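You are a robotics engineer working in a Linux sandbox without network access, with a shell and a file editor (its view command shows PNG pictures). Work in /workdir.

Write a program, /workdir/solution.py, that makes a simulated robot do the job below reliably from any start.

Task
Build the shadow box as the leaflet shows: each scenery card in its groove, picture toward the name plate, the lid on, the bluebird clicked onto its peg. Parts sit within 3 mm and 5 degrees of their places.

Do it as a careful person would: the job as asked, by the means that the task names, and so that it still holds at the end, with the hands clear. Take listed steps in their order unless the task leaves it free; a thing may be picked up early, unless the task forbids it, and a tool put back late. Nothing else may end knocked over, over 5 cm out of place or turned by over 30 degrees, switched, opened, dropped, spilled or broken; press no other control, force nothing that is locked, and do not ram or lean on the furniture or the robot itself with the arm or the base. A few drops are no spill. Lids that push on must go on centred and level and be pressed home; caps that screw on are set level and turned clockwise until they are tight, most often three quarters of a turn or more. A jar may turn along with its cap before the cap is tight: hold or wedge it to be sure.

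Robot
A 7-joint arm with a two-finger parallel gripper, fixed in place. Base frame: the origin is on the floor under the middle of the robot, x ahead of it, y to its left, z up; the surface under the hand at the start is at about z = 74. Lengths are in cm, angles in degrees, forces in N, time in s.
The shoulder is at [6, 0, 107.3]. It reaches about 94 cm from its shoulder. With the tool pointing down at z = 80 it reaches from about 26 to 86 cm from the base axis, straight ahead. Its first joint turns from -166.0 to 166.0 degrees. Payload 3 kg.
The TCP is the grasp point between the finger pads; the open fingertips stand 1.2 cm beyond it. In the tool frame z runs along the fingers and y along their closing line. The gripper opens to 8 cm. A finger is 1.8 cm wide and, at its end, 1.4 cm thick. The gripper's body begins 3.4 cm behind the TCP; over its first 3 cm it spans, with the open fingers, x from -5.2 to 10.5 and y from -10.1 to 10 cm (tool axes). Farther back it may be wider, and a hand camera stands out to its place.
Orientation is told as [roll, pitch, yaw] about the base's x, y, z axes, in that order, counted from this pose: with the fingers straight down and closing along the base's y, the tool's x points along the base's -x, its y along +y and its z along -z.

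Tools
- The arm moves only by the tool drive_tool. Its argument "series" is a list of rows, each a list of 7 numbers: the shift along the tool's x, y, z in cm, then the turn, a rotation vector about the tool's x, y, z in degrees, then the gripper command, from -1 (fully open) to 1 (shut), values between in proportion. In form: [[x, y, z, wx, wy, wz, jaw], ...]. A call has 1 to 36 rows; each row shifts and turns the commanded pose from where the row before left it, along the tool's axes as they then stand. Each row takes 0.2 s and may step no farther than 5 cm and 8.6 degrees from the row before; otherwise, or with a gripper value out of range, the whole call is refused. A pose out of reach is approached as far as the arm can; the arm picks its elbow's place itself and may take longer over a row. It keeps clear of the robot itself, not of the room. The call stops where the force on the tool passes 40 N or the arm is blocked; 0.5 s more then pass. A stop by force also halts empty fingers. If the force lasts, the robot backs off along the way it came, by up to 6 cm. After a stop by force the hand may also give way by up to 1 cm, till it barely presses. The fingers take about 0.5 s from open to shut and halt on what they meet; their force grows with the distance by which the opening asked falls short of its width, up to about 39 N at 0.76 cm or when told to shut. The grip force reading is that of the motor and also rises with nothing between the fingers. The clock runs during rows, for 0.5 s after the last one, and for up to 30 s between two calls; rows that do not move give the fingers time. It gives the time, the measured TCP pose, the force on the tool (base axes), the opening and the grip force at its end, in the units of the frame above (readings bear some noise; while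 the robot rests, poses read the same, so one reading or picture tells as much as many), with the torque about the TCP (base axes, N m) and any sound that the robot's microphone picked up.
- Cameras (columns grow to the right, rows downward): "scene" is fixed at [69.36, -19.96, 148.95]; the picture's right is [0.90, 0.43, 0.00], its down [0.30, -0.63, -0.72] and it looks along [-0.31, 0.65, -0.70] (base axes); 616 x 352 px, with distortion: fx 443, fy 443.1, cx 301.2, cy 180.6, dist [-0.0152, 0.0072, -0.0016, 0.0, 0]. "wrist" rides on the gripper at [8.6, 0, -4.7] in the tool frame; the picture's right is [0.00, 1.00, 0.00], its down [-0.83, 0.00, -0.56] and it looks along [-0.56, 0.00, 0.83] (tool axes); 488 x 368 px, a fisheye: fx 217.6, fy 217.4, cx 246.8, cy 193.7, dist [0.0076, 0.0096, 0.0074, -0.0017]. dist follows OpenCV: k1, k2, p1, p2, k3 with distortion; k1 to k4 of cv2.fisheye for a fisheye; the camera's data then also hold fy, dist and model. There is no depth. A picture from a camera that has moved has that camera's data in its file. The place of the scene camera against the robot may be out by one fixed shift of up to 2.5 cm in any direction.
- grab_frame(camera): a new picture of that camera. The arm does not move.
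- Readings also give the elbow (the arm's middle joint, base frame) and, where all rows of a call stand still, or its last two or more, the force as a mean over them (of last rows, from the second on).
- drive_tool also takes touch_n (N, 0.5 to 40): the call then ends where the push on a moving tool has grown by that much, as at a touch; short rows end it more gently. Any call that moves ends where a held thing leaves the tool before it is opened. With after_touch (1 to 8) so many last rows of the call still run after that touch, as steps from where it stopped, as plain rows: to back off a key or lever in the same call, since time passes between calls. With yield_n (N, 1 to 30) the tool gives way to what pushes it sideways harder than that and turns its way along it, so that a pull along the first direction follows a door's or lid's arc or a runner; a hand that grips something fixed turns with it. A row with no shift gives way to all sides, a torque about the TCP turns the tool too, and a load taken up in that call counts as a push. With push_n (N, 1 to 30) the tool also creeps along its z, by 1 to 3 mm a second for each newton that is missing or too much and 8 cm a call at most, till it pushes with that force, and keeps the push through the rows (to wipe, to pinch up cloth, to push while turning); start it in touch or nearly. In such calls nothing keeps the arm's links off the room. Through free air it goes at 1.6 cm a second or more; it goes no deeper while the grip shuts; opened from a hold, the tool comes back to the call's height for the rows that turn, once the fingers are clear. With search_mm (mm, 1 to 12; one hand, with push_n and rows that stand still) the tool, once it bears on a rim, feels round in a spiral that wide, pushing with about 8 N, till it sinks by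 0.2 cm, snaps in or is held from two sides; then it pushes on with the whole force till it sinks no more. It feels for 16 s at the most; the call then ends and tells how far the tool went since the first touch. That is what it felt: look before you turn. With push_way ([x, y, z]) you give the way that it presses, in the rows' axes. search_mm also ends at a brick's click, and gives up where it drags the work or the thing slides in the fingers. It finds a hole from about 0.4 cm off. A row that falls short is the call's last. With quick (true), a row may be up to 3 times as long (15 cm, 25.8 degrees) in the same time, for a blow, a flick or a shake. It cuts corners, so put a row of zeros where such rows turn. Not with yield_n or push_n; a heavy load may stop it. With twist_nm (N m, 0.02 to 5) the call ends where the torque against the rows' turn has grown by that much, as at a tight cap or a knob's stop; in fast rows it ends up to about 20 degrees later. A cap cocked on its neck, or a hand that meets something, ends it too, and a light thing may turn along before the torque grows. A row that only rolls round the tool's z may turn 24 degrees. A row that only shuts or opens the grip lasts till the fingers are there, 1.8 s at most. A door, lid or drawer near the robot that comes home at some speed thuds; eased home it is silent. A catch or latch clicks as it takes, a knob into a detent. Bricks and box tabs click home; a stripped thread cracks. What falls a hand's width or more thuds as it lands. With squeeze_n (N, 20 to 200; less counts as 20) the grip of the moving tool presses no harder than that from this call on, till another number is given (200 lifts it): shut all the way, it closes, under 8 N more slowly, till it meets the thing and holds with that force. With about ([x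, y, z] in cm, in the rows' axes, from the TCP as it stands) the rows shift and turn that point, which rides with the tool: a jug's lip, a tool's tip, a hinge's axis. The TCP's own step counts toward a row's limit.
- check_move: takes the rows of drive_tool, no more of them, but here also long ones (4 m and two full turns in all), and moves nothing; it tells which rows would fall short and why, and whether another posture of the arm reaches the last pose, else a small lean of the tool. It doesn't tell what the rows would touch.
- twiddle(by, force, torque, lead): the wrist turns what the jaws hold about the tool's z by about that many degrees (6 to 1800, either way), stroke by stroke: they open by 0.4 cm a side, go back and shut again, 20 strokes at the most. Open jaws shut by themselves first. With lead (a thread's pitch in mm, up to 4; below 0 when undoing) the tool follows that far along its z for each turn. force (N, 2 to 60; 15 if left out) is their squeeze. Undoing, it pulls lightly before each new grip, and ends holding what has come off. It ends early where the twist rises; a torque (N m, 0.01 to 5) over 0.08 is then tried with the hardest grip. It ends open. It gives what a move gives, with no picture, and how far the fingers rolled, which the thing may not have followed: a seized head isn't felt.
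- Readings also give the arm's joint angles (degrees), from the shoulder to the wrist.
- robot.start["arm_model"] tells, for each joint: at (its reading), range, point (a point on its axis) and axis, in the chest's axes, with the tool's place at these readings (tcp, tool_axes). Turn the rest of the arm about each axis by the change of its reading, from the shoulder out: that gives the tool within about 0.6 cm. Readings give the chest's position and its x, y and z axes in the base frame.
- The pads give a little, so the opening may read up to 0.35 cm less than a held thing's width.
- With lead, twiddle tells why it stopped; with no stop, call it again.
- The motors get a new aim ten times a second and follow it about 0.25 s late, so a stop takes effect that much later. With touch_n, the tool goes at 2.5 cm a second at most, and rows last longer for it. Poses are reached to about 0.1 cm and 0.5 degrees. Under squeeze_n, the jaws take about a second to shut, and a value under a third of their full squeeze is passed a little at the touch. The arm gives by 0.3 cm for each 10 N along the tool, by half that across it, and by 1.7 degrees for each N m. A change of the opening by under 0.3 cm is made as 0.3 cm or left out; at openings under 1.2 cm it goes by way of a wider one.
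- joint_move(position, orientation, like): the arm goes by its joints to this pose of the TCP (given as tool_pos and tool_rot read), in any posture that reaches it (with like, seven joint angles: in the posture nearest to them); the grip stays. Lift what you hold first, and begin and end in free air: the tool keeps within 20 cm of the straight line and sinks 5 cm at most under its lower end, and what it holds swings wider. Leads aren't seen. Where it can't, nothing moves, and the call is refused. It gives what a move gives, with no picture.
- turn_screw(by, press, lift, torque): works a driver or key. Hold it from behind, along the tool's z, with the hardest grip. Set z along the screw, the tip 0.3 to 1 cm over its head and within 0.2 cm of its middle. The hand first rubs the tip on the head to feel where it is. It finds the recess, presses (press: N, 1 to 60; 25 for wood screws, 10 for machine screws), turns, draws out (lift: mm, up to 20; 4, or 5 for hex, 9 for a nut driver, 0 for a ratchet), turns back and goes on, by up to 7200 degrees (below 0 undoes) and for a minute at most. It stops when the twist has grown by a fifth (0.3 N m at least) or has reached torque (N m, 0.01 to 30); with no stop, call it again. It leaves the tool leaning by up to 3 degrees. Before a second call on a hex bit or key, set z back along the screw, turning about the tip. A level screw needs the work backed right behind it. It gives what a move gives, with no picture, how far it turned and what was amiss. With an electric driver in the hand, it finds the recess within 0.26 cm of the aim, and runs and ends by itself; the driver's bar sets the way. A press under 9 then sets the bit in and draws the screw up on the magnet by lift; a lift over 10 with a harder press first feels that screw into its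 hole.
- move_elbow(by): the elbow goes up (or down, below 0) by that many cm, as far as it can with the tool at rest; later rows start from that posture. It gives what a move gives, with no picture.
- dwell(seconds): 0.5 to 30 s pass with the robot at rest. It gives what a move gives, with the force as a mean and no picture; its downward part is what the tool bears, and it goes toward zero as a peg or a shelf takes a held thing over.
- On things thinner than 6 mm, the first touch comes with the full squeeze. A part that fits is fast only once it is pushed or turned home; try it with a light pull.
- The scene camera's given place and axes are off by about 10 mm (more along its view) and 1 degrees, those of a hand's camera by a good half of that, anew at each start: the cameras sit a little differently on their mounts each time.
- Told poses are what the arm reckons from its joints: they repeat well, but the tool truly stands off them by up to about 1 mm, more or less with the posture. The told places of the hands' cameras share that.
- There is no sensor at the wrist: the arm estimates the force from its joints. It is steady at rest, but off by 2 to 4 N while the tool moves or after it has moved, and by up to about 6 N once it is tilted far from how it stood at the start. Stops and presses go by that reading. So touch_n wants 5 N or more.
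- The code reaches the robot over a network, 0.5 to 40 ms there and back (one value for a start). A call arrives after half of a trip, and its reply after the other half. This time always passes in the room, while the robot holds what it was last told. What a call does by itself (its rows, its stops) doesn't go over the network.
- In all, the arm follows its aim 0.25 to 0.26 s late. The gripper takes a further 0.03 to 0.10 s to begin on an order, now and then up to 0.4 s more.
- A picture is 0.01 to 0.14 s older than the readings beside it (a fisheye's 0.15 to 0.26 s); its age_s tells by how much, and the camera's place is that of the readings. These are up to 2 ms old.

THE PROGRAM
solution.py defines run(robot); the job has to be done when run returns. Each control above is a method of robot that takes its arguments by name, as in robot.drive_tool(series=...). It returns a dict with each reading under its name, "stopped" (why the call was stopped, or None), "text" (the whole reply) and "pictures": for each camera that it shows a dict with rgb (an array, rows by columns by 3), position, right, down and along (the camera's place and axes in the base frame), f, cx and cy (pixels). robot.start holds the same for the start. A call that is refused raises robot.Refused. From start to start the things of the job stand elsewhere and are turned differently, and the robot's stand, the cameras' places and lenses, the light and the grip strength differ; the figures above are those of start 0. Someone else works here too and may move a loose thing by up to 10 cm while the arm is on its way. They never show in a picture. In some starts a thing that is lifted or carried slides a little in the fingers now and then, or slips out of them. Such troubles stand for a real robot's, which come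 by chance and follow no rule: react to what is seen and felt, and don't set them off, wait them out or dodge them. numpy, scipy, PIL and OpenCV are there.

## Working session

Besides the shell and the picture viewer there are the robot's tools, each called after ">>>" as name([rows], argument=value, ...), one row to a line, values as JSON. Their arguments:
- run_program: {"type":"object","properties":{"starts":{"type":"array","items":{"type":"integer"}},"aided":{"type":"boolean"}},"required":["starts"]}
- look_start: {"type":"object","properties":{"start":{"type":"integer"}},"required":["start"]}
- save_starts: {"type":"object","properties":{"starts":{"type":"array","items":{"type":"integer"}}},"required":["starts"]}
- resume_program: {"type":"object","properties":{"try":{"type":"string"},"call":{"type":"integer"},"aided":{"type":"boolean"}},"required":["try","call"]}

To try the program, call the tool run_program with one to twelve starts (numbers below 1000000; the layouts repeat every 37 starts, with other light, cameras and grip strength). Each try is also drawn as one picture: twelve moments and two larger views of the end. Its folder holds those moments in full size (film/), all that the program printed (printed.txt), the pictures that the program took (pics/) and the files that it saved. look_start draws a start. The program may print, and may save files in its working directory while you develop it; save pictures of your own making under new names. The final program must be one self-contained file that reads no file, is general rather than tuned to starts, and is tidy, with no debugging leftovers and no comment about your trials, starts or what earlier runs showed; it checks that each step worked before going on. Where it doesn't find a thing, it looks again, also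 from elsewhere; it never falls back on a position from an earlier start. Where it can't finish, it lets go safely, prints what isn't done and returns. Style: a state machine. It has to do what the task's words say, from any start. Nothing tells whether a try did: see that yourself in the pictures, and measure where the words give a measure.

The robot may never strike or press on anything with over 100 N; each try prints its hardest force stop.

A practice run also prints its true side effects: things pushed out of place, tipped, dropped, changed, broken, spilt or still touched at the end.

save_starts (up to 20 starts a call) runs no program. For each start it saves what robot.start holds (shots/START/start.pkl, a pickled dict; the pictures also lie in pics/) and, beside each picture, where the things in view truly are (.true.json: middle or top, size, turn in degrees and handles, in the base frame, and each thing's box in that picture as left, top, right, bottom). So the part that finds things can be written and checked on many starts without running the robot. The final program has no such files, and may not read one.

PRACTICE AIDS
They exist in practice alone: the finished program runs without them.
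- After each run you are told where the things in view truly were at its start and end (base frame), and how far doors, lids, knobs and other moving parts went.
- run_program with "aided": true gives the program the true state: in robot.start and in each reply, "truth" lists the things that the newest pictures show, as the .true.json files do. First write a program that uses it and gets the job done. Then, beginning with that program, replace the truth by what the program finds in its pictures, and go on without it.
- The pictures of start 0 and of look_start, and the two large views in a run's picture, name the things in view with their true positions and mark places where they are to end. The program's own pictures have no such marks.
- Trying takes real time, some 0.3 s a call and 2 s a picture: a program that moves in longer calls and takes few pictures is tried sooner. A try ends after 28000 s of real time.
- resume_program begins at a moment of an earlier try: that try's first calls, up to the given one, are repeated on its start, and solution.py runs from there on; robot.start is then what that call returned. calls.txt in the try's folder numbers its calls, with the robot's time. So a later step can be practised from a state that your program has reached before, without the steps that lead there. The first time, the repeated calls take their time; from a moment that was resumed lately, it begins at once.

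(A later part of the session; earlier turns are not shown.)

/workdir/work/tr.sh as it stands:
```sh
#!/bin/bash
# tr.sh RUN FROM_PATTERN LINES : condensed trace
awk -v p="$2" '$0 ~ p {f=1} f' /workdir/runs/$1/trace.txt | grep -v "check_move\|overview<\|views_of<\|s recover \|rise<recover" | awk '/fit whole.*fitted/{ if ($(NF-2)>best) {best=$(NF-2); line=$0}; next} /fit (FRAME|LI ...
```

>>> run_program(starts=[0,1,5,6,9,10,11,16,17,23,29,30], aided=true)

```text
start 0: the program ran to its end; ended at 377 s after 227 calls; force stops 0; side effects: none; picture: runs/031_start0/film.png
truly, at the start (base frame, cm): shadow box frame middle [41.5, 37.8, 80.7], turned -45.0 degrees; blue scenery card middle [24.1, 69.2, 79.9], turned -45.0 degrees; purple scenery card middle [25.5, 48.0, 79.9], turned -45.0 degrees; teal scenery card middle [14.2, 59.3, 79.9], turned -45.0 degrees; green scenery card middle [35.4, 57.9, 79.9], turned -45.0 degrees; brown scenery card middle [20.4, 42.9, 79.9], turned -45.0 degrees; yellow scenery card middle [19.1, 64.3, 79.9], turned -45.0 degrees; red scenery card middle [30.3, 52.8, 79.9], turned -45.0 degrees; shadow box lid middle [61.1, 25.5, 77.1], turned 26.0 degrees; wooden bluebird middle [44.6, 12.5, 75.8], turned 47.0 degrees; shadow box project board middle [41.0, 37.4, 75.2], turned -45.0 degrees; shadow box leaflet middle [68.1, 54.3, 87.3], turned -35.0 degrees
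truly, at the end (base frame, cm): shadow box frame middle [41.5, 37.7, 80.7], turned -45.0 degrees; blue scenery card middle [47.3, 43.4, 81.5], turned -45.0 degrees; purple scenery card middle [45.5, 41.7, 81.5], turned -45.0 degrees; teal scenery card middle [43.9, 40.0, 81.5], turned -45.0 degrees; green scenery card middle [42.2, 38.3, 81.5], turned -45.0 degrees; brown scenery card middle [40.5, 36.6, 81.5], turned -45.0 degrees; yellow scenery card middle [38.7, 34.9, 81.5], turned -45.0 degrees; red scenery card middle [37.0, 33.2, 81.5], turned -45.0 degrees; shadow box lid middle [42.1, 38.3, 88.0], turned -45.0 degrees; wooden bluebird middle [42.1, 38.3, 91.1], turned -45.0 degrees; shadow box project board middle [41.0, 37.4, 75.2], turned -45.0 degrees; shadow box leaflet middle [68.1, 54.3, 87.3], turned -35.0 degrees
The shadow box is built.
SETBACKS [] heard [('feel<peg_bird', 'snap')]
cpu 18 s, calls 227, views 62

start 1: the program ran to its end; ended at 414 s after 234 calls; force stops 0; side effects: none; picture: runs/031_start1/film.png
truly, at the start (base frame, cm): shadow box frame middle [43.7, 54.3, 80.7], turned -135.0 degrees; blue scenery card middle [19.9, 80.0, 79.9], turned -44.0 degrees; purple scenery card middle [21.6, 58.8, 79.9], turned -44.0 degrees; teal scenery card middle [10.1, 69.9, 79.9], turned -44.0 degrees; green scenery card middle [31.4, 68.9, 79.9], turned -44.0 degrees; brown scenery card middle [16.7, 53.7, 79.9], turned -44.0 degrees; yellow scenery card middle [15.0, 75.0, 79.9], turned -44.0 degrees; red scenery card middle [26.4, 63.7, 79.9], turned -44.0 degrees; shadow box lid middle [53.8, 35.3, 77.1], turned -44.0 degrees; wooden bluebird middle [55.3, 11.6, 75.9], turned 137.0 degrees
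truly, at the end (base frame, cm): shadow box frame middle [43.7, 54.3, 80.7], turned -136.0 degrees; blue scenery card middle [49.3, 48.4, 81.5], turned -136.0 degrees; purple scenery card middle [47.6, 50.2, 81.5], turned -136.0 degrees; teal scenery card middle [46.0, 51.9, 81.5], turned -136.0 degrees; green scenery card middle [44.3, 53.6, 81.5], turned -136.0 degrees; brown scenery card middle [42.6, 55.3, 81.5], turned -136.0 degrees; yellow scenery card middle [40.9, 57.1, 81.5], turned -136.0 degrees; red scenery card middle [39.2, 58.7, 81.5], turned -136.0 degrees; shadow box lid middle [44.4, 53.6, 88.0], turned -136.0 degrees; wooden bluebird middle [44.4, 53.6, 91.1], turned -136.0 degrees; shadow box leaflet middle [63.1, 67.9, 87.3], turned -35.0 degrees; shadow box project board middle [37.4, 48.4, 75.2], turned -44.0 degrees
The shadow box is built.
SETBACKS [] heard [('seek<peg_bird', 'snap')]
cpu 18 s, calls 234, views 62

start 5: the program ran to its end; ended at 659 s after 405 calls; force stops 0; side effects: none; picture: runs/031_start5/film.png
truly, at the start (base frame, cm): shadow box frame middle [42.5, 38.0, 80.7], turned 138.0 degrees; blue scenery card middle [31.4, 77.2, 79.9], turned -47.0 degrees; purple scenery card middle [31.9, 55.9, 79.9], turned -47.0 degrees; teal scenery card middle [21.1, 67.7, 79.9], turned -47.0 degrees; green scenery card middle [42.2, 65.4, 79.9], turned -47.0 degrees; brown scenery card middle [26.7, 51.1, 79.9], turned -47.0 degrees; yellow scenery card middle [26.3, 72.4, 79.9], turned -47.0 degrees; red scenery card middle [36.9, 60.5, 79.9], turned -47.0 degrees; shadow box lid middle [65.4, 31.3, 77.1], turned -45.0 degrees; wooden bluebird middle [70.7, 12.5, 75.9], turned 102.0 degrees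; shadow box project board middle [47.0, 44.7, 75.2], turned -47.0 degrees; shadow box leaflet middle [66.7, 69.1, 87.3], turned -43.0 degrees
truly, at the end (base frame, cm): shadow box frame middle [42.4, 38.1, 80.7], turned 137.0 degrees; blue scenery card middle [37.2, 61.9, 79.9], turned -47.0 degrees; purple scenery card middle [45.0, 41.0, 81.5], turned -43.0 degrees; teal scenery card middle [43.4, 39.3, 81.5], turned -43.0 degrees; green scenery card middle [41.8, 37.5, 81.5], turned -43.0 degrees; brown scenery card middle [40.2, 35.6, 81.5], turned -43.0 degrees; yellow scenery card middle [38.5, 34.0, 81.5], turned -43.0 degrees; red scenery card middle [36.9, 60.5, 79.9], turned -47.0 degrees; shadow box lid middle [65.4, 31.3, 77.1], turned -45.0 degrees; wooden bluebird middle [70.7, 12.5, 75.9], turned 102.0 degrees; shadow box project board middle [47.0, 44.7, 75.2], turned -47.0 degrees
Not done: blue, red, lid, bird
SETBACKS [('regrip_card', 'blue', 'stopped in row 11: the held thing left the tool; the commanded pose is'), ('find_card', 'blue', 'the card is not in sight'), ('slot_card', 'brown', 'the card does not go in'), ('pick_card', 'red', 'the fingers did not get hold'), ('pick_card', 'red', 'the card is not in its stand'), ('find_card', 'red', 'the card is not in sight'), ('pick_card', 'red', 'the card is not in its stand'), ('find_card', 'red', 'the card is not in sight'), ('pick_card', 'red', 'the card is not in its stand'), ('find_card', 'red', 'the card is not in sight'), ('pinch_card', 'red', 'there is no way to take the card')] heard [('regrip_card', 'thud')]
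cpu 142 s, calls 405, views 131

start 6: the program ran to its end; ended at 527 s after 309 calls; force stops 0; side effects: none; picture: runs/031_start6/film.png
truly, at the start (base frame, cm): shadow box frame middle [59.3, -3.7, 80.7], turned -77.0 degrees; blue scenery card middle [75.3, 31.7, 79.9], turned -92.0 degrees; purple scenery card middle [60.9, 16.0, 79.9], turned -92.0 degrees; teal scenery card middle [61.3, 32.0, 79.9], turned -92.0 degrees; green scenery card middle [74.9, 15.7, 79.9], turned -92.0 degrees; brown scenery card middle [53.7, 16.2, 79.9], turned -91.0 degrees; yellow scenery card middle [68.3, 31.8, 79.9], turned -92.0 degrees; red scenery card middle [67.6, 15.8, 79.9], turned -92.0 degrees; shadow box lid middle [60.1, -24.5, 77.1], turned 93.0 degrees; wooden bluebird middle [53.6, -37.9, 75.9], turned 16.0 degrees; shadow box project board middle [63.9, -2.6, 75.2], turned -92.0 degrees
truly, at the end (base frame, cm): shadow box frame middle [59.3, -3.7, 80.7], turned -78.0 degrees; blue scenery card middle [67.2, -2.0, 81.5], turned -77.0 degrees; purple scenery card middle [64.9, -2.5, 81.5], turned -77.0 degrees; teal scenery card middle [62.5, -3.0, 81.5], turned -77.0 degrees; green scenery card middle [60.2, -3.5, 81.5], turned -77.0 degrees; brown scenery card middle [57.8, -4.0, 81.5], turned -77.0 degrees; yellow scenery card middle [55.5, -4.4, 81.5], turned -77.0 degrees; red scenery card middle [53.2, -5.1, 81.5], turned -78.0 degrees; shadow box lid middle [60.2, -3.5, 88.0], turned 102.0 degrees; wooden bluebird middle [60.2, -3.5, 91.1], turned -78.0 degrees; shadow box project board middle [63.9, -2.6, 75.2], turned -92.0 degrees
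The shadow box is built.
SETBACKS [('peg_bird', 'bird', 'stopped in row 9: the held thing left the tool; the commanded pose is '), ('set_down_bird', 'bird', 'stopped in row 4: the held thing left the tool; the commanded pose is ')] heard [('peg_bird', 'thud'), ('seek<peg_bird', 'snap')]
cpu 29 s, calls 309, views 83

start 9: the program ran to its end; ended at 598 s after 347 calls; force stops 2, the hardest at 46 N; side effects: none; picture: runs/031_start9/film.png
truly, at the start (base frame, cm): shadow box frame middle [28.1, 52.7, 80.7], turned -45.0 degrees; blue scenery card middle [10.9, 84.2, 79.9], turned -45.0 degrees; purple scenery card middle [12.2, 63.0, 79.9], turned -45.0 degrees; teal scenery card middle [0.9, 74.3, 79.9], turned -45.0 degrees; green scenery card middle [22.1, 72.8, 79.9], turned -45.0 degrees; brown scenery card middle [7.1, 57.9, 79.9], turned -45.0 degrees; yellow scenery card middle [5.9, 79.3, 79.9], turned -45.0 degrees; red scenery card middle [17.0, 67.8, 79.9], turned -45.0 degrees; shadow box lid middle [43.9, 38.8, 77.1], turned -45.0 degrees; wooden bluebird middle [28.2, 28.9, 75.6], turned -73.0 degrees; shadow box project board middle [27.7, 52.3, 75.2], turned -45.0 degrees; shadow box leaflet middle [54.9, 67.7, 87.3], turned -50.0 degrees
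truly, at the end (base frame, cm): shadow box frame middle [26.6, 57.5, 80.7], turned -20.0 degrees; blue scenery card middle [29.4, 65.1, 81.5], turned -20.0 degrees; purple scenery card middle [29.5, 62.8, 82.8], turned -122.0 degrees; teal scenery card middle [27.7, 60.6, 81.5], turned -20.0 degrees; green scenery card middle [26.9, 58.3, 81.5], turned -20.0 degrees; brown scenery card middle [26.1, 56.1, 81.5], turned -20.0 degrees; yellow scenery card middle [25.3, 53.9, 81.5], turned -20.0 degrees; red scenery card middle [24.3, 51.6, 81.5], turned -20.0 degrees; shadow box lid middle [43.9, 38.9, 77.1], turned -45.0 degrees; wooden bluebird middle [28.0, 29.0, 75.5], turned -72.0 degrees; shadow box project board middle [27.7, 52.4, 75.2], turned -45.0 degrees; shadow box leaflet middle [54.9, 67.7, 87.3], turned -50.0 degrees
Not done: purple, lid, bird
SETBACKS [('slot_card', 'purple', 'the card does not go in'), ('regrip_card', 'purple', 'the card does not stand on the mat'), ('regrip_card', 'purple', 'stopped in row 12: the force on the tool passed its limit at 40 N (the'), ('regrip_card', 'purple', 'the card does not stand on the mat'), ('regrip_card', 'purple', 'the card does not stand on the mat'), ('regrip_card', 'purple', 'stopped in row 13: the force on the tool passed its limit at 46 N (the'), ('check_card', 'purple', 'the card is not in its groove'), ('pinch_card', 'purple', 'there is no way to take the card')] heard []
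cpu 56 s, calls 347, views 89

start 10: the program ran to its end; ended at 652 s after 373 calls; force stops 0; side effects: none; picture: runs/031_start10/film.png
truly, at the start (base frame, cm): shadow box frame middle [48.7, 48.8, 80.7], turned 126.0 degrees; blue scenery card middle [34.4, 81.5, 79.9], turned -47.0 degrees; purple scenery card middle [35.1, 60.3, 79.9], turned -47.0 degrees; teal scenery card middle [24.1, 72.0, 79.9], turned -47.0 degrees; green scenery card middle [45.3, 69.8, 79.9], turned -47.0 degrees; brown scenery card middle [29.8, 55.4, 79.9], turned -47.0 degrees; yellow scenery card middle [29.3, 76.7, 79.9], turned -47.0 degrees; red scenery card middle [40.0, 64.9, 79.9], turned -47.0 degrees; shadow box lid middle [75.7, 33.2, 77.1], turned -127.0 degrees; wooden bluebird middle [54.9, 36.2, 75.9], turned 107.0 degrees
truly, at the end (base frame, cm): shadow box frame middle [48.7, 48.8, 80.7], turned 126.0 degrees; blue scenery card middle [36.4, 79.5, 79.9], turned -47.0 degrees; purple scenery card middle [44.1, 45.5, 81.5], turned 126.0 degrees; teal scenery card middle [46.0, 46.9, 81.5], turned 126.0 degrees; green scenery card middle [48.0, 48.4, 81.5], turned 126.0 degrees; brown scenery card middle [49.9, 49.8, 81.5], turned 126.0 degrees; yellow scenery card middle [51.9, 51.1, 81.5], turned 126.0 degrees; red scenery card middle [53.8, 52.6, 81.5], turned 126.0 degrees; shadow box lid middle [75.7, 33.2, 77.1], turned -127.0 degrees; wooden bluebird middle [54.8, 36.2, 75.9], turned 107.0 degrees; shadow box project board middle [50.2, 49.1, 75.2], turned -47.0 degrees
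Not done: blue, lid, bird
SETBACKS [('regrip_card', 'blue', 'stopped in row 4: the held thing left the tool; the commanded pose is '), ('pinch_card', 'blue', 'there is no way to take the card'), ('pinch_card', 'blue', 'there is no way to take the card'), ('pinch_card', 'blue', 'there is no way to take the card'), ('pinch_card', 'blue', 'there is no way to take the card'), ('pinch_card', 'blue', 'there is no way to take the card'), ('pinch_card', 'blue', 'there is no way to take the card'), ('pinch_card', 'blue', 'there is no way to take the card')] heard []
cpu 116 s, calls 373, views 113

start 11: the program ran to its end; ended at 452 s after 261 calls; force stops 0; side effects: none; picture: runs/031_start11/film.png
truly, at the start (base frame, cm): shadow box frame middle [51.9, 48.8, 80.7], turned -45.0 degrees; blue scenery card middle [34.6, 80.3, 79.9], turned -45.0 degrees; purple scenery card middle [36.0, 59.1, 79.9], turned -45.0 degrees; teal scenery card middle [24.7, 70.4, 79.9], turned -45.0 degrees; green scenery card middle [45.9, 68.9, 79.9], turned -45.0 degrees; brown scenery card middle [30.9, 54.0, 79.9], turned -45.0 degrees; yellow scenery card middle [29.7, 75.4, 79.9], turned -45.0 degrees; red scenery card middle [40.8, 63.9, 79.9], turned -45.0 degrees; shadow box lid middle [67.5, 38.1, 77.1], turned -52.0 degrees; wooden bluebird middle [64.0, 18.4, 75.9], turned 66.0 degrees; shadow box project board middle [51.5, 48.4, 75.2], turned -45.0 degrees
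truly, at the end (base frame, cm): shadow box frame middle [52.0, 48.9, 80.7], turned -45.0 degrees; blue scenery card middle [57.7, 54.6, 81.5], turned -45.0 degrees; purple scenery card middle [56.0, 52.9, 81.5], turned -45.0 degrees; teal scenery card middle [54.4, 51.2, 81.5], turned -45.0 degrees; green scenery card middle [52.6, 49.6, 81.5], turned -45.0 degrees; brown scenery card middle [51.0, 47.8, 81.5], turned -45.0 degrees; yellow scenery card middle [49.2, 46.1, 81.5], turned -45.0 degrees; red scenery card middle [47.5, 44.5, 81.5], turned -45.0 degrees; shadow box lid middle [52.6, 49.6, 88.0], turned -45.0 degrees; wooden bluebird middle [52.6, 49.6, 91.1], turned -45.0 degrees; shadow box project board middle [51.5, 48.4, 75.2], turned -45.0 degrees; shadow box leaflet middle [79.2, 66.9, 87.3], turned -53.0 degrees
The shadow box is built.
SETBACKS [] heard [('seek<peg_bird', 'snap')]
cpu 19 s, calls 261, views 63

start 16: the program ran to its end; ended at 555 s after 341 calls; force stops 0; side effects: none; picture: runs/031_start16/film.png
truly, at the start (base frame, cm): shadow box frame middle [29.5, 41.9, 80.7], turned -47.0 degrees; blue scenery card middle [15.0, 82.4, 79.9], turned -42.0 degrees; purple scenery card middle [17.3, 61.2, 79.9], turned -42.0 degrees; teal scenery card middle [5.5, 72.0, 79.9], turned -42.0 degrees; green scenery card middle [26.8, 71.6, 79.9], turned -42.0 degrees; brown scenery card middle [12.5, 55.9, 79.9], turned -42.0 degrees; yellow scenery card middle [10.3, 77.2, 79.9], turned -42.0 degrees; red scenery card middle [21.9, 66.2, 79.9], turned -42.0 degrees; shadow box lid middle [52.5, 38.8, 77.1], turned -47.0 degrees; wooden bluebird middle [40.6, 28.0, 75.9], turned 94.0 degrees
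truly, at the end (base frame, cm): shadow box frame middle [29.4, 41.8, 80.7], turned -47.0 degrees; blue scenery card middle [35.4, 47.4, 81.5], turned -47.0 degrees; purple scenery card middle [33.6, 45.7, 81.5], turned -47.0 degrees; teal scenery card middle [31.8, 44.1, 81.5], turned -47.0 degrees; green scenery card middle [30.1, 42.4, 81.5], turned -47.0 degrees; brown scenery card middle [12.3, 55.8, 79.9], turned -42.0 degrees; yellow scenery card middle [26.6, 39.2, 81.5], turned -47.0 degrees; red scenery card middle [28.4, 40.7, 81.5], turned -47.0 degrees; shadow box lid middle [52.5, 38.8, 77.1], turned -47.0 degrees; wooden bluebird middle [40.5, 27.9, 75.9], turned 95.0 degrees; shadow box project board middle [33.3, 51.3, 75.2], turned -42.0 degrees
Not done: red, lid, bird
SETBACKS [('pick_card', 'brown', 'the card is not in its stand'), ('pick_card', 'red', 'the card is not in its stand'), ('find_card', 'red', 'the card is not in sight'), ('pick_card', 'red', 'the card faces the other way'), ('pick_card', 'red', 'the card is not in its stand'), ('pick_card', 'red', 'the card faces the other way'), ('pick_card', 'red', 'the card is not in its stand'), ('find_card', 'red', 'the card is not in sight'), ('pick_card', 'red', 'the card is not in its stand')] heard []
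cpu 97 s, calls 341, views 106

start 17: the program ran to its end; ended at 374 s after 226 calls; force stops 0; side effects: none; picture: runs/031_start17/film.png
truly, at the start (base frame, cm): shadow box frame middle [31.0, 33.0, 80.7], turned -52.0 degrees; blue scenery card middle [19.6, 70.5, 79.9], turned -44.0 degrees; purple scenery card middle [21.6, 49.3, 79.9], turned -44.0 degrees; teal scenery card middle [10.0, 60.3, 79.9], turned -44.0 degrees; green scenery card middle [31.2, 59.4, 79.9], turned -44.0 degrees; brown scenery card middle [16.6, 44.1, 79.9], turned -44.0 degrees; yellow scenery card middle [14.8, 65.4, 79.9], turned -44.0 degrees; red scenery card middle [26.3, 54.2, 79.9], turned -44.0 degrees; shadow box lid middle [54.9, 16.0, 77.1], turned -67.0 degrees; wooden bluebird middle [35.3, 20.8, 75.8], turned 45.0 degrees
truly, at the end (base frame, cm): shadow box frame middle [31.1, 33.0, 80.7], turned -52.0 degrees; blue scenery card middle [37.5, 37.9, 81.5], turned -52.0 degrees; purple scenery card middle [35.5, 36.5, 81.5], turned -52.0 degrees; teal scenery card middle [33.7, 35.1, 81.5], turned -52.0 degrees; green scenery card middle [31.8, 33.5, 81.5], turned -52.0 degrees; brown scenery card middle [29.9, 32.1, 81.5], turned -52.0 degrees; yellow scenery card middle [28.0, 30.6, 81.5], turned -52.0 degrees; red scenery card middle [26.1, 29.1, 81.5], turned -52.0 degrees; shadow box lid middle [31.8, 33.6, 88.0], turned -52.0 degrees; wooden bluebird middle [31.8, 33.6, 91.1], turned -52.0 degrees; shadow box project board middle [37.4, 39.1, 75.2], turned -44.0 degrees
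The shadow box is built.
SETBACKS [] heard [('feel<peg_bird', 'snap')]
cpu 17 s, calls 226, views 62

start 23: the program ran to its end; ended at 448 s after 254 calls; force stops 0; side effects: none; picture: runs/031_start23/film.png
truly, at the start (base frame, cm): shadow box frame middle [58.1, 48.1, 80.7], turned -60.0 degrees; blue scenery card middle [37.5, 78.4, 79.9], turned -46.0 degrees; purple scenery card middle [38.4, 57.1, 79.9], turned -46.0 degrees; teal scenery card middle [27.4, 68.7, 79.9], turned -46.0 degrees; green scenery card middle [48.5, 66.8, 79.9], turned -46.0 degrees; brown scenery card middle [33.2, 52.2, 79.9], turned -46.0 degrees; yellow scenery card middle [32.4, 73.5, 79.9], turned -46.0 degrees; red scenery card middle [43.3, 61.8, 79.9], turned -46.0 degrees; shadow box lid middle [69.6, 32.3, 77.1], turned -46.0 degrees; wooden bluebird middle [59.9, 20.9, 75.9], turned 101.0 degrees
truly, at the end (base frame, cm): shadow box frame middle [58.1, 48.1, 80.7], turned -60.0 degrees; blue scenery card middle [65.1, 52.2, 81.5], turned -61.0 degrees; purple scenery card middle [63.0, 51.0, 81.5], turned -61.0 degrees; teal scenery card middle [60.9, 49.8, 81.5], turned -60.0 degrees; green scenery card middle [58.9, 48.6, 81.5], turned -60.0 degrees; brown scenery card middle [56.8, 47.3, 81.5], turned -60.0 degrees; yellow scenery card middle [54.7, 46.2, 81.5], turned -60.0 degrees; red scenery card middle [52.6, 45.0, 81.5], turned -61.0 degrees; shadow box lid middle [58.8, 48.6, 88.0], turned -60.0 degrees; wooden bluebird middle [58.8, 48.6, 91.1], turned -60.0 degrees; shadow box project board middle [53.7, 46.2, 75.2], turned -46.0 degrees; shadow box leaflet middle [75.5, 69.8, 87.3], turned -33.0 degrees
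The shadow box is built.
SETBACKS [('pick_lid', 'lid', 'the lid is not where it was')] heard [('feel<peg_bird', 'snap')]
cpu 23 s, calls 254, views 66

start 29: the program ran to its end; ended at 570 s after 314 calls; force stops 0; side effects: none; picture: runs/031_start29/film.png
truly, at the start (base frame, cm): shadow box frame middle [52.6, 44.1, 80.7], turned 143.0 degrees; blue scenery card middle [38.8, 76.7, 79.9], turned -44.0 degrees; purple scenery card middle [40.4, 55.5, 79.9], turned -44.0 degrees; teal scenery card middle [29.0, 66.7, 79.9], turned -44.0 degrees; green scenery card middle [50.2, 65.5, 79.9], turned -44.0 degrees; brown scenery card middle [35.4, 50.4, 79.9], turned -44.0 degrees; yellow scenery card middle [33.9, 71.7, 79.9], turned -44.0 degrees; red scenery card middle [45.2, 60.4, 79.9], turned -44.0 degrees; shadow box lid middle [72.5, 31.8, 77.1], turned -44.0 degrees; wooden bluebird middle [68.1, 11.2, 75.5], turned -41.0 degrees
truly, at the end (base frame, cm): shadow box frame middle [52.6, 44.2, 80.7], turned 143.0 degrees; blue scenery card middle [47.8, 37.7, 81.5], turned 144.0 degrees; purple scenery card middle [49.2, 39.7, 81.5], turned 143.0 degrees; teal scenery card middle [50.7, 41.6, 81.5], turned 144.0 degrees; green scenery card middle [52.2, 43.4, 81.5], turned 143.0 degrees; brown scenery card middle [53.5, 45.4, 81.5], turned 143.0 degrees; yellow scenery card middle [54.9, 47.4, 81.5], turned 143.0 degrees; red scenery card middle [56.4, 49.3, 81.5], turned 143.0 degrees; shadow box lid middle [52.2, 43.5, 88.0], turned -37.0 degrees; wooden bluebird middle [52.2, 43.5, 91.1], turned 143.0 degrees; shadow box project board middle [56.1, 45.1, 75.2], turned -44.0 degrees; shadow box leaflet middle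 [66.0, 75.4, 87.3], turned -46.0 degrees
The shadow box is built.
SETBACKS [('slot_card', 'green', 'stopped in row 14: the held thing left the tool; the commanded pose is')] heard [('slot_card', 'thud'), ('feel<peg_bird', 'snap')]
cpu 35 s, calls 314, views 76

start 30: the program ran to its end; ended at 439 s after 258 calls; force stops 0; side effects: none; picture: runs/031_start30/film.png
truly, at the start (base frame, cm): shadow box frame middle [45.3, 41.6, 80.7], turned -45.0 degrees; blue scenery card middle [28.0, 73.0, 79.9], turned -45.0 degrees; purple scenery card middle [29.4, 51.8, 79.9], turned -45.0 degrees; teal scenery card middle [18.1, 63.1, 79.9], turned -45.0 degrees; green scenery card middle [39.3, 61.7, 79.9], turned -45.0 degrees; brown scenery card middle [24.3, 46.7, 79.9], turned -45.0 degrees; yellow scenery card middle [23.1, 68.1, 79.9], turned -45.0 degrees; red scenery card middle [34.2, 56.6, 79.9], turned -45.0 degrees; shadow box lid middle [59.2, 28.1, 77.1], turned 130.0 degrees; wooden bluebird middle [44.0, 18.4, 75.4], turned 129.0 degrees; shadow box project board middle [44.9, 41.1, 75.2], turned -45.0 degrees
truly, at the end (base frame, cm): shadow box frame middle [44.7, 42.1, 80.7], turned -46.0 degrees; blue scenery card middle [50.5, 47.7, 81.5], turned -46.0 degrees; purple scenery card middle [48.8, 46.0, 81.5], turned -46.0 degrees; teal scenery card middle [47.0, 44.4, 81.5], turned -46.0 degrees; green scenery card middle [45.3, 42.8, 81.5], turned -46.0 degrees; brown scenery card middle [43.5, 41.1, 81.5], turned -46.0 degrees; yellow scenery card middle [41.9, 39.4, 81.5], turned -46.0 degrees; red scenery card middle [40.2, 37.7, 81.5], turned -46.0 degrees; shadow box lid middle [45.3, 42.7, 88.0],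 turned 134.0 degrees; wooden bluebird middle [45.3, 42.7, 91.1], turned -47.0 degrees; shadow box project board middle [44.9, 41.1, 75.2], turned -45.0 degrees; shadow box leaflet middle [71.2, 56.9, 87.3], turned -39.0 degrees
The shadow box is built.
SETBACKS [('slot_card', 'yellow', 'the card does not go in'), ('set_down_bird', 'bird', 'stopped in row 10: the held thing left the tool; the commanded pose is')] heard [('set_down_bird', 'thud'), ('feel<peg_bird', 'snap')]
cpu 23 s, calls 258, views 71
```

```bash
cd /workdir; sed -i 's/awk .\/fit whole.\*fitted\//awk '"'"'\/fit whole\//; s/fitted<fit_loose_card<sighting/fit_loose_card<sight_card</' work/tr.sh; work/tr.sh 031_start16 "pick_card brown" 45; work/tr.sh 031_start16 "pick_card red" 22
```

```text
== [15] pick_card brown @109
#111 188s pick_card 10r  p[17.84, 61.84, 92.09] r[-0.2, 0.0, 136.9] F[1.3, -1.0, 1.0] w8.0 q7 -49.6  
#113 189s pick_card 4r  p[20.68, 64.77, 91.15] r[-0.1, 0.1, 137.4] F[1.0, -1.5, 0.1] w8.0 q7 -52.2  
  fit brown v[30, 31] pick_card at [22.25 66.74 74.81] yaw -40.54 lean 1.14 moved [-0.19  0.07 -0.    1.14 -0.01  2.39] score 0.27 n 453
!! SETBACK pick_card brown the card is not in its stand
brown: the card is not in its stand
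== [16] recover brown @114
  fit BOARD v[32, 33, 34] fitted<track_board<recover at [33.57 51.45 74.83] yaw -42.66 lean 0.09 moved [ 0.01  0.08  0.01 -0.07  0.05  0.27] score 0.56 n 1418
  fit BOARD v[32, 33, 34] fitted<track_board<recover at [33.58 51.45 74.83] yaw -42.65 lean 0.14 moved [ 0.01  0.    0.   -0.06  0.02  0.01] score 0.57 n 1419
  fit BOARD v[32, 33, 34] fitted<track_board<recover at [33.57 51.45 74.84] yaw -42.66 lean 0.09 moved [-0.28 -0.33 -0.06 -0.07  0.05 -0.66] score 0.56 n 1420
== [17] find_card brown @123
  fit whole brown v[35, 36, 37] close_sighting at [22.14 66.44 75.89] yaw -42.83 lean 3.32 moved [-0.07  0.02 -0.05  1.4  -0.58 -1.31] score 0.54 n 1047
== [18] lift_card brown @132
#134 223s lift_card 26r  p[21.63, 65.78, 89.24] r[3.3, 0.1, -43.0] F[1.4, 0.0, 0.2] w2.39 q7 117.4  
#135 225s feel<lift_card 8r {t: 8.0} p[21.8, 66.0, 85.29] r[3.0, 0.4, -43.0] F[1.0, 0.9, 1.1] w2.39 q7 112.8  
#136 228s grip<lift_card 7r {sq: 20} p[21.8, 66.01, 85.29] r[3.1, 0.4, -42.8] F[1.2, 0.8, 1.1] w0.13 q7 112.6  
#137 229s lift_card 3r  p[21.78, 65.97, 85.31] r[3.5, 0.4, -42.7] F[2.8, 4.7, -8.0] w0.13 q7 112.7  
#138 231s grip<shut_on<lift_card 7r {sq: 20} p[21.79, 65.96, 85.34] r[3.5, 0.5, -42.7] F[2.9, 4.1, -7.6] w0.13 q7 112.6  
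#139 232s grip<shut_on<lift_card 5r {sq: 200} p[21.81, 65.94, 85.36] r[3.4, 0.5, -42.6] F[2.6, 3.7, -6.2] w0.1 q7 112.5  
#140 234s rise<lift_card 6r  p[21.82, 66.0, 88.76] r[3.5, 0.5, -42.7] F[0.8, -0.2, -0.6] w0.1 q7 113.2  
== [19] slot_card brown @140
#141 238s slot_card 14r  p[31.05, 38.06, 98.96] r[0.0, 0.0, -47.4] F[-0.1, 0.8, -0.4] w0.1 q7 108.9  
  fit FRAME v[38] fit_frame<track_frame<slot_card at [30.26 42.5  74.77] yaw -47.36 lean 0.01 moved [ 0.   -0.   -0.01  0.01  0.   -0.01] score 0.78 n 1270
  fit held v[38] fit_held_card<fit_held_card<slot_card at [31.11 38.04 89.53] yaw -47.81 lean 0.48 moved [ 0.   -0.04  0.   -0.41  0.   -0.29] score 0.54 n 242
   HELD [-0.08 -0.04  0.   -0.41  0.   -0.29] 0.54
#143 239s slot_card 4r  p[28.61, 40.76, 97.66] r[0.2, 0.3, -46.9] F[0.4, 0.2, 0.8] w0.1 q7 110.7  
  fit FRAME v[39] fit_frame<track_frame<slot_card at [30.24 42.45 74.81] yaw -47.39 lean 0.03 moved [-0.    0.   -0.    0.02  0.01  0.  ] score 0.86 n 1017
#145 242s feel<slot_card 13r {t: 10} p[28.48, 40.73, 94.71] r[0.2, 0.3, -46.9] F[0.1, -0.6, -0.6] w0.1 q7 109.4  
#146 246s feel<slot_card 18r {t: 10} p[28.57, 40.72, 86.89] r[0.2, 0.3, -47.0] F[-0.2, -0.4, 1.8] w0.1 q7 103.0 TOUCH@18
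#147 247s feel<slot_card 2r {t: 10} p[28.56, 40.73, 86.89] r[0.2, 0.2, -46.9] F[-0.4, -1.5, 3.5] w0.1 q7 103.1 TOUCH@2
#148 249s grip<let_go<slot_card 5r {sq: 200} p[28.56, 40.73, 86.9] r[0.2, 0.2, -46.9] F[-0.1, -0.3, 1.2] w1.2 q7 103.1  
#149 251s rise<slot_card 8r  p[28.57, 40.66, 94.89] r[0.2, 0.3, -46.9] F[-0.3, -0.2, 0.8] w1.2 q7 109.1  
== [20] check_card brown @149
#150 253s check_card 4r  p[24.16, 36.63, 94.89] r[0.1, 0.3, -46.9] F[0.2, 0.4, -0.3] w1.2 q7 115.2  
  fit brown v[40] check_card at [28.43 40.85 76.55] yaw -47.51 lean 0.11 moved [-0.04 -0.01  0.18  0.1  -0.05 -0.12] score 0.84 n 143
== [21] pick_card yellow @151
#153 260s pick_card 32r  p[6.06, 72.61, 92.33] r[-0.2, -0.1, 137.4] F[0.2, -0.1, -0.2] w8.0 q7 -46.2  
#155 261s pick_card 4r  p[8.87, 75.56, 91.11] r[0.1, 0.0, 137.4] F[1.2, 1.2, 0.6] w8.0 q7 -48.4  
  fit yellow v[41, 42] pick_card at [10.23 77.21 74.78] yaw -42.94 lean 0.48 moved [-0.13 -0.37 -0.04  0.48  0.01 -0.29] score 0.91 n 438
#157 263s take<pick_card 6r  p[10.22, 77.19, 87.06] r[0.0, 0.0, 136.9] F[0.1, 0.0, 0.5] w2.39 q7 -48.9  
#158 264s feel<take<pick_card 6r {t: 8.0} p[10.2, 77.27, 84.11] r[0.0, 0.0, 136.9] F[1.1, -0.6, 2.3] w2.39 q7 -48.8  
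#159 267s grip<shut_on<take 7r {sq: 20} p[10.23, 77.24, 84.01] r[0.2, -0.1, 137.3] F[-0.8, -0.1, 1.2] w0.2 q7 -49.2  
#160 269s grip<shut_on<take 5r {sq: 200} p[10.22, 77.22, 84.01] r[0.2, -0.1, 137.3] F[0.6, -1.3, 1.1] w0.2 q7 -49.3  
#161 271s pick_card 7r  p[10.23, 77.24, 86.26] r[0.2, -0.1, 136.8] F[0.9, 0.0, 0.4] w0.2 q7 -48.7  
== [22] slot_card yellow @161
== [24] pick_card red @171
#173 291s pick_card 9r  p[8.39, 51.5, 92.25] r[0.0, -0.1, 137.3] F[0.9, -0.9, 0.8] w8.0 q7 -49.4  
#175 293s pick_card 4r  p[11.19, 54.39, 91.12] r[0.0, -0.1, 137.3] F[1.6, -0.9, 0.3] w8.0 q7 -51.7  
  fit red v[46, 47] pick_card at [12.77 56.5  74.84] yaw -39.04 lean 2.32 moved [-0.23  0.12  0.01  2.32 -0.    3.61] score 0.33 n 455
!! SETBACK pick_card red the card is not in its stand
red: the card is not in its stand
== [25] recover red @176
  fit BOARD v[48, 49, 50] fitted<track_board<recover at [33.39 51.35 74.86] yaw -42.71 lean 0.03 moved [-0.08 -0.2   0.03 -0.01 -0.03 -0.07] score 0.75 n 1561
== [26] find_card red @185
  fit whole red v[54, 55, 56] search_card at [12.53 56.09 75.36] yaw -41.33 lean 1.47 moved [ 0.01  0.03  0.85  1.42  0.09 -0.7 ] score 0.59 n 882
!! SETBACK find_card red the card is not in sight
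red: the card is not in sight
== [27] recover red @209
  fit BOARD v[60, 61, 62] fitted<track_board<recover at [33.38 51.38 74.84] yaw -42.45 lean 0.08 moved [-0.03  0.01 -0.02  0.06 -0.06  0.26] score 0.56 n 1334
  fit BOARD v[60, 61, 62] fitted<track_board<recover at [33.37 51.38 74.84] yaw -42.45 lean 0.14 moved [-0.   -0.01  0.01  0.05 -0.03 -0.01] score 0.56 n 1335
  fit BOARD v[60, 61, 62] fitted<track_board<recover at [33.38 51.38 74.85] yaw -42.45 lean 0.09 moved [-0.38 -0.5  -0.05  0.06 -0.06 -0.45] score 0.56 n 1334
== [28] find_card red @218
  fit whole red v[63, 64, 65] close_sighting at [12.69 56.09 74.64] yaw -42.69 lean 3.94 moved [ 0.06  0.02 -0.2   3.91 -0.55 -0.22] score 0.69 n 1014
== [29] pick_card red @227
#229 379s pick_card 15r  p[8.2, 51.39, 91.93] r[-0.2, 0.1, 137.4] F[1.4, -0.1, 0.7] w8.0 q7 -43.1  
#231 380s pick_card 4r  p[11.02, 54.2, 90.95] r[0.1, -0.2, 137.4] F[0.8, -0.1, -0.1] w8.0 q7 -43.4  
  fit red v[66, 67] pick_card at [12.7  56.18 74.59] yaw -41.91 lean 3.20 moved [-0.06  0.06 -0.06  3.2   0.01  0.78] score 0.60 n 439
```

```bash
cd /workdir; ls; wc -l src/*
```

```text
pics
runs
shots
solution.py
src
src_v2
start0
work
    89 src/10_geom.py
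    98 src/20_view.py
   134 src/30_shape.py
   185 src/40_kit.py
   270 src/50_match.py
   175 src/60_arm.py
   362 src/70_bench.py
   150 src/75_grips.py
   638 src/80_job.py
  2101 total
```

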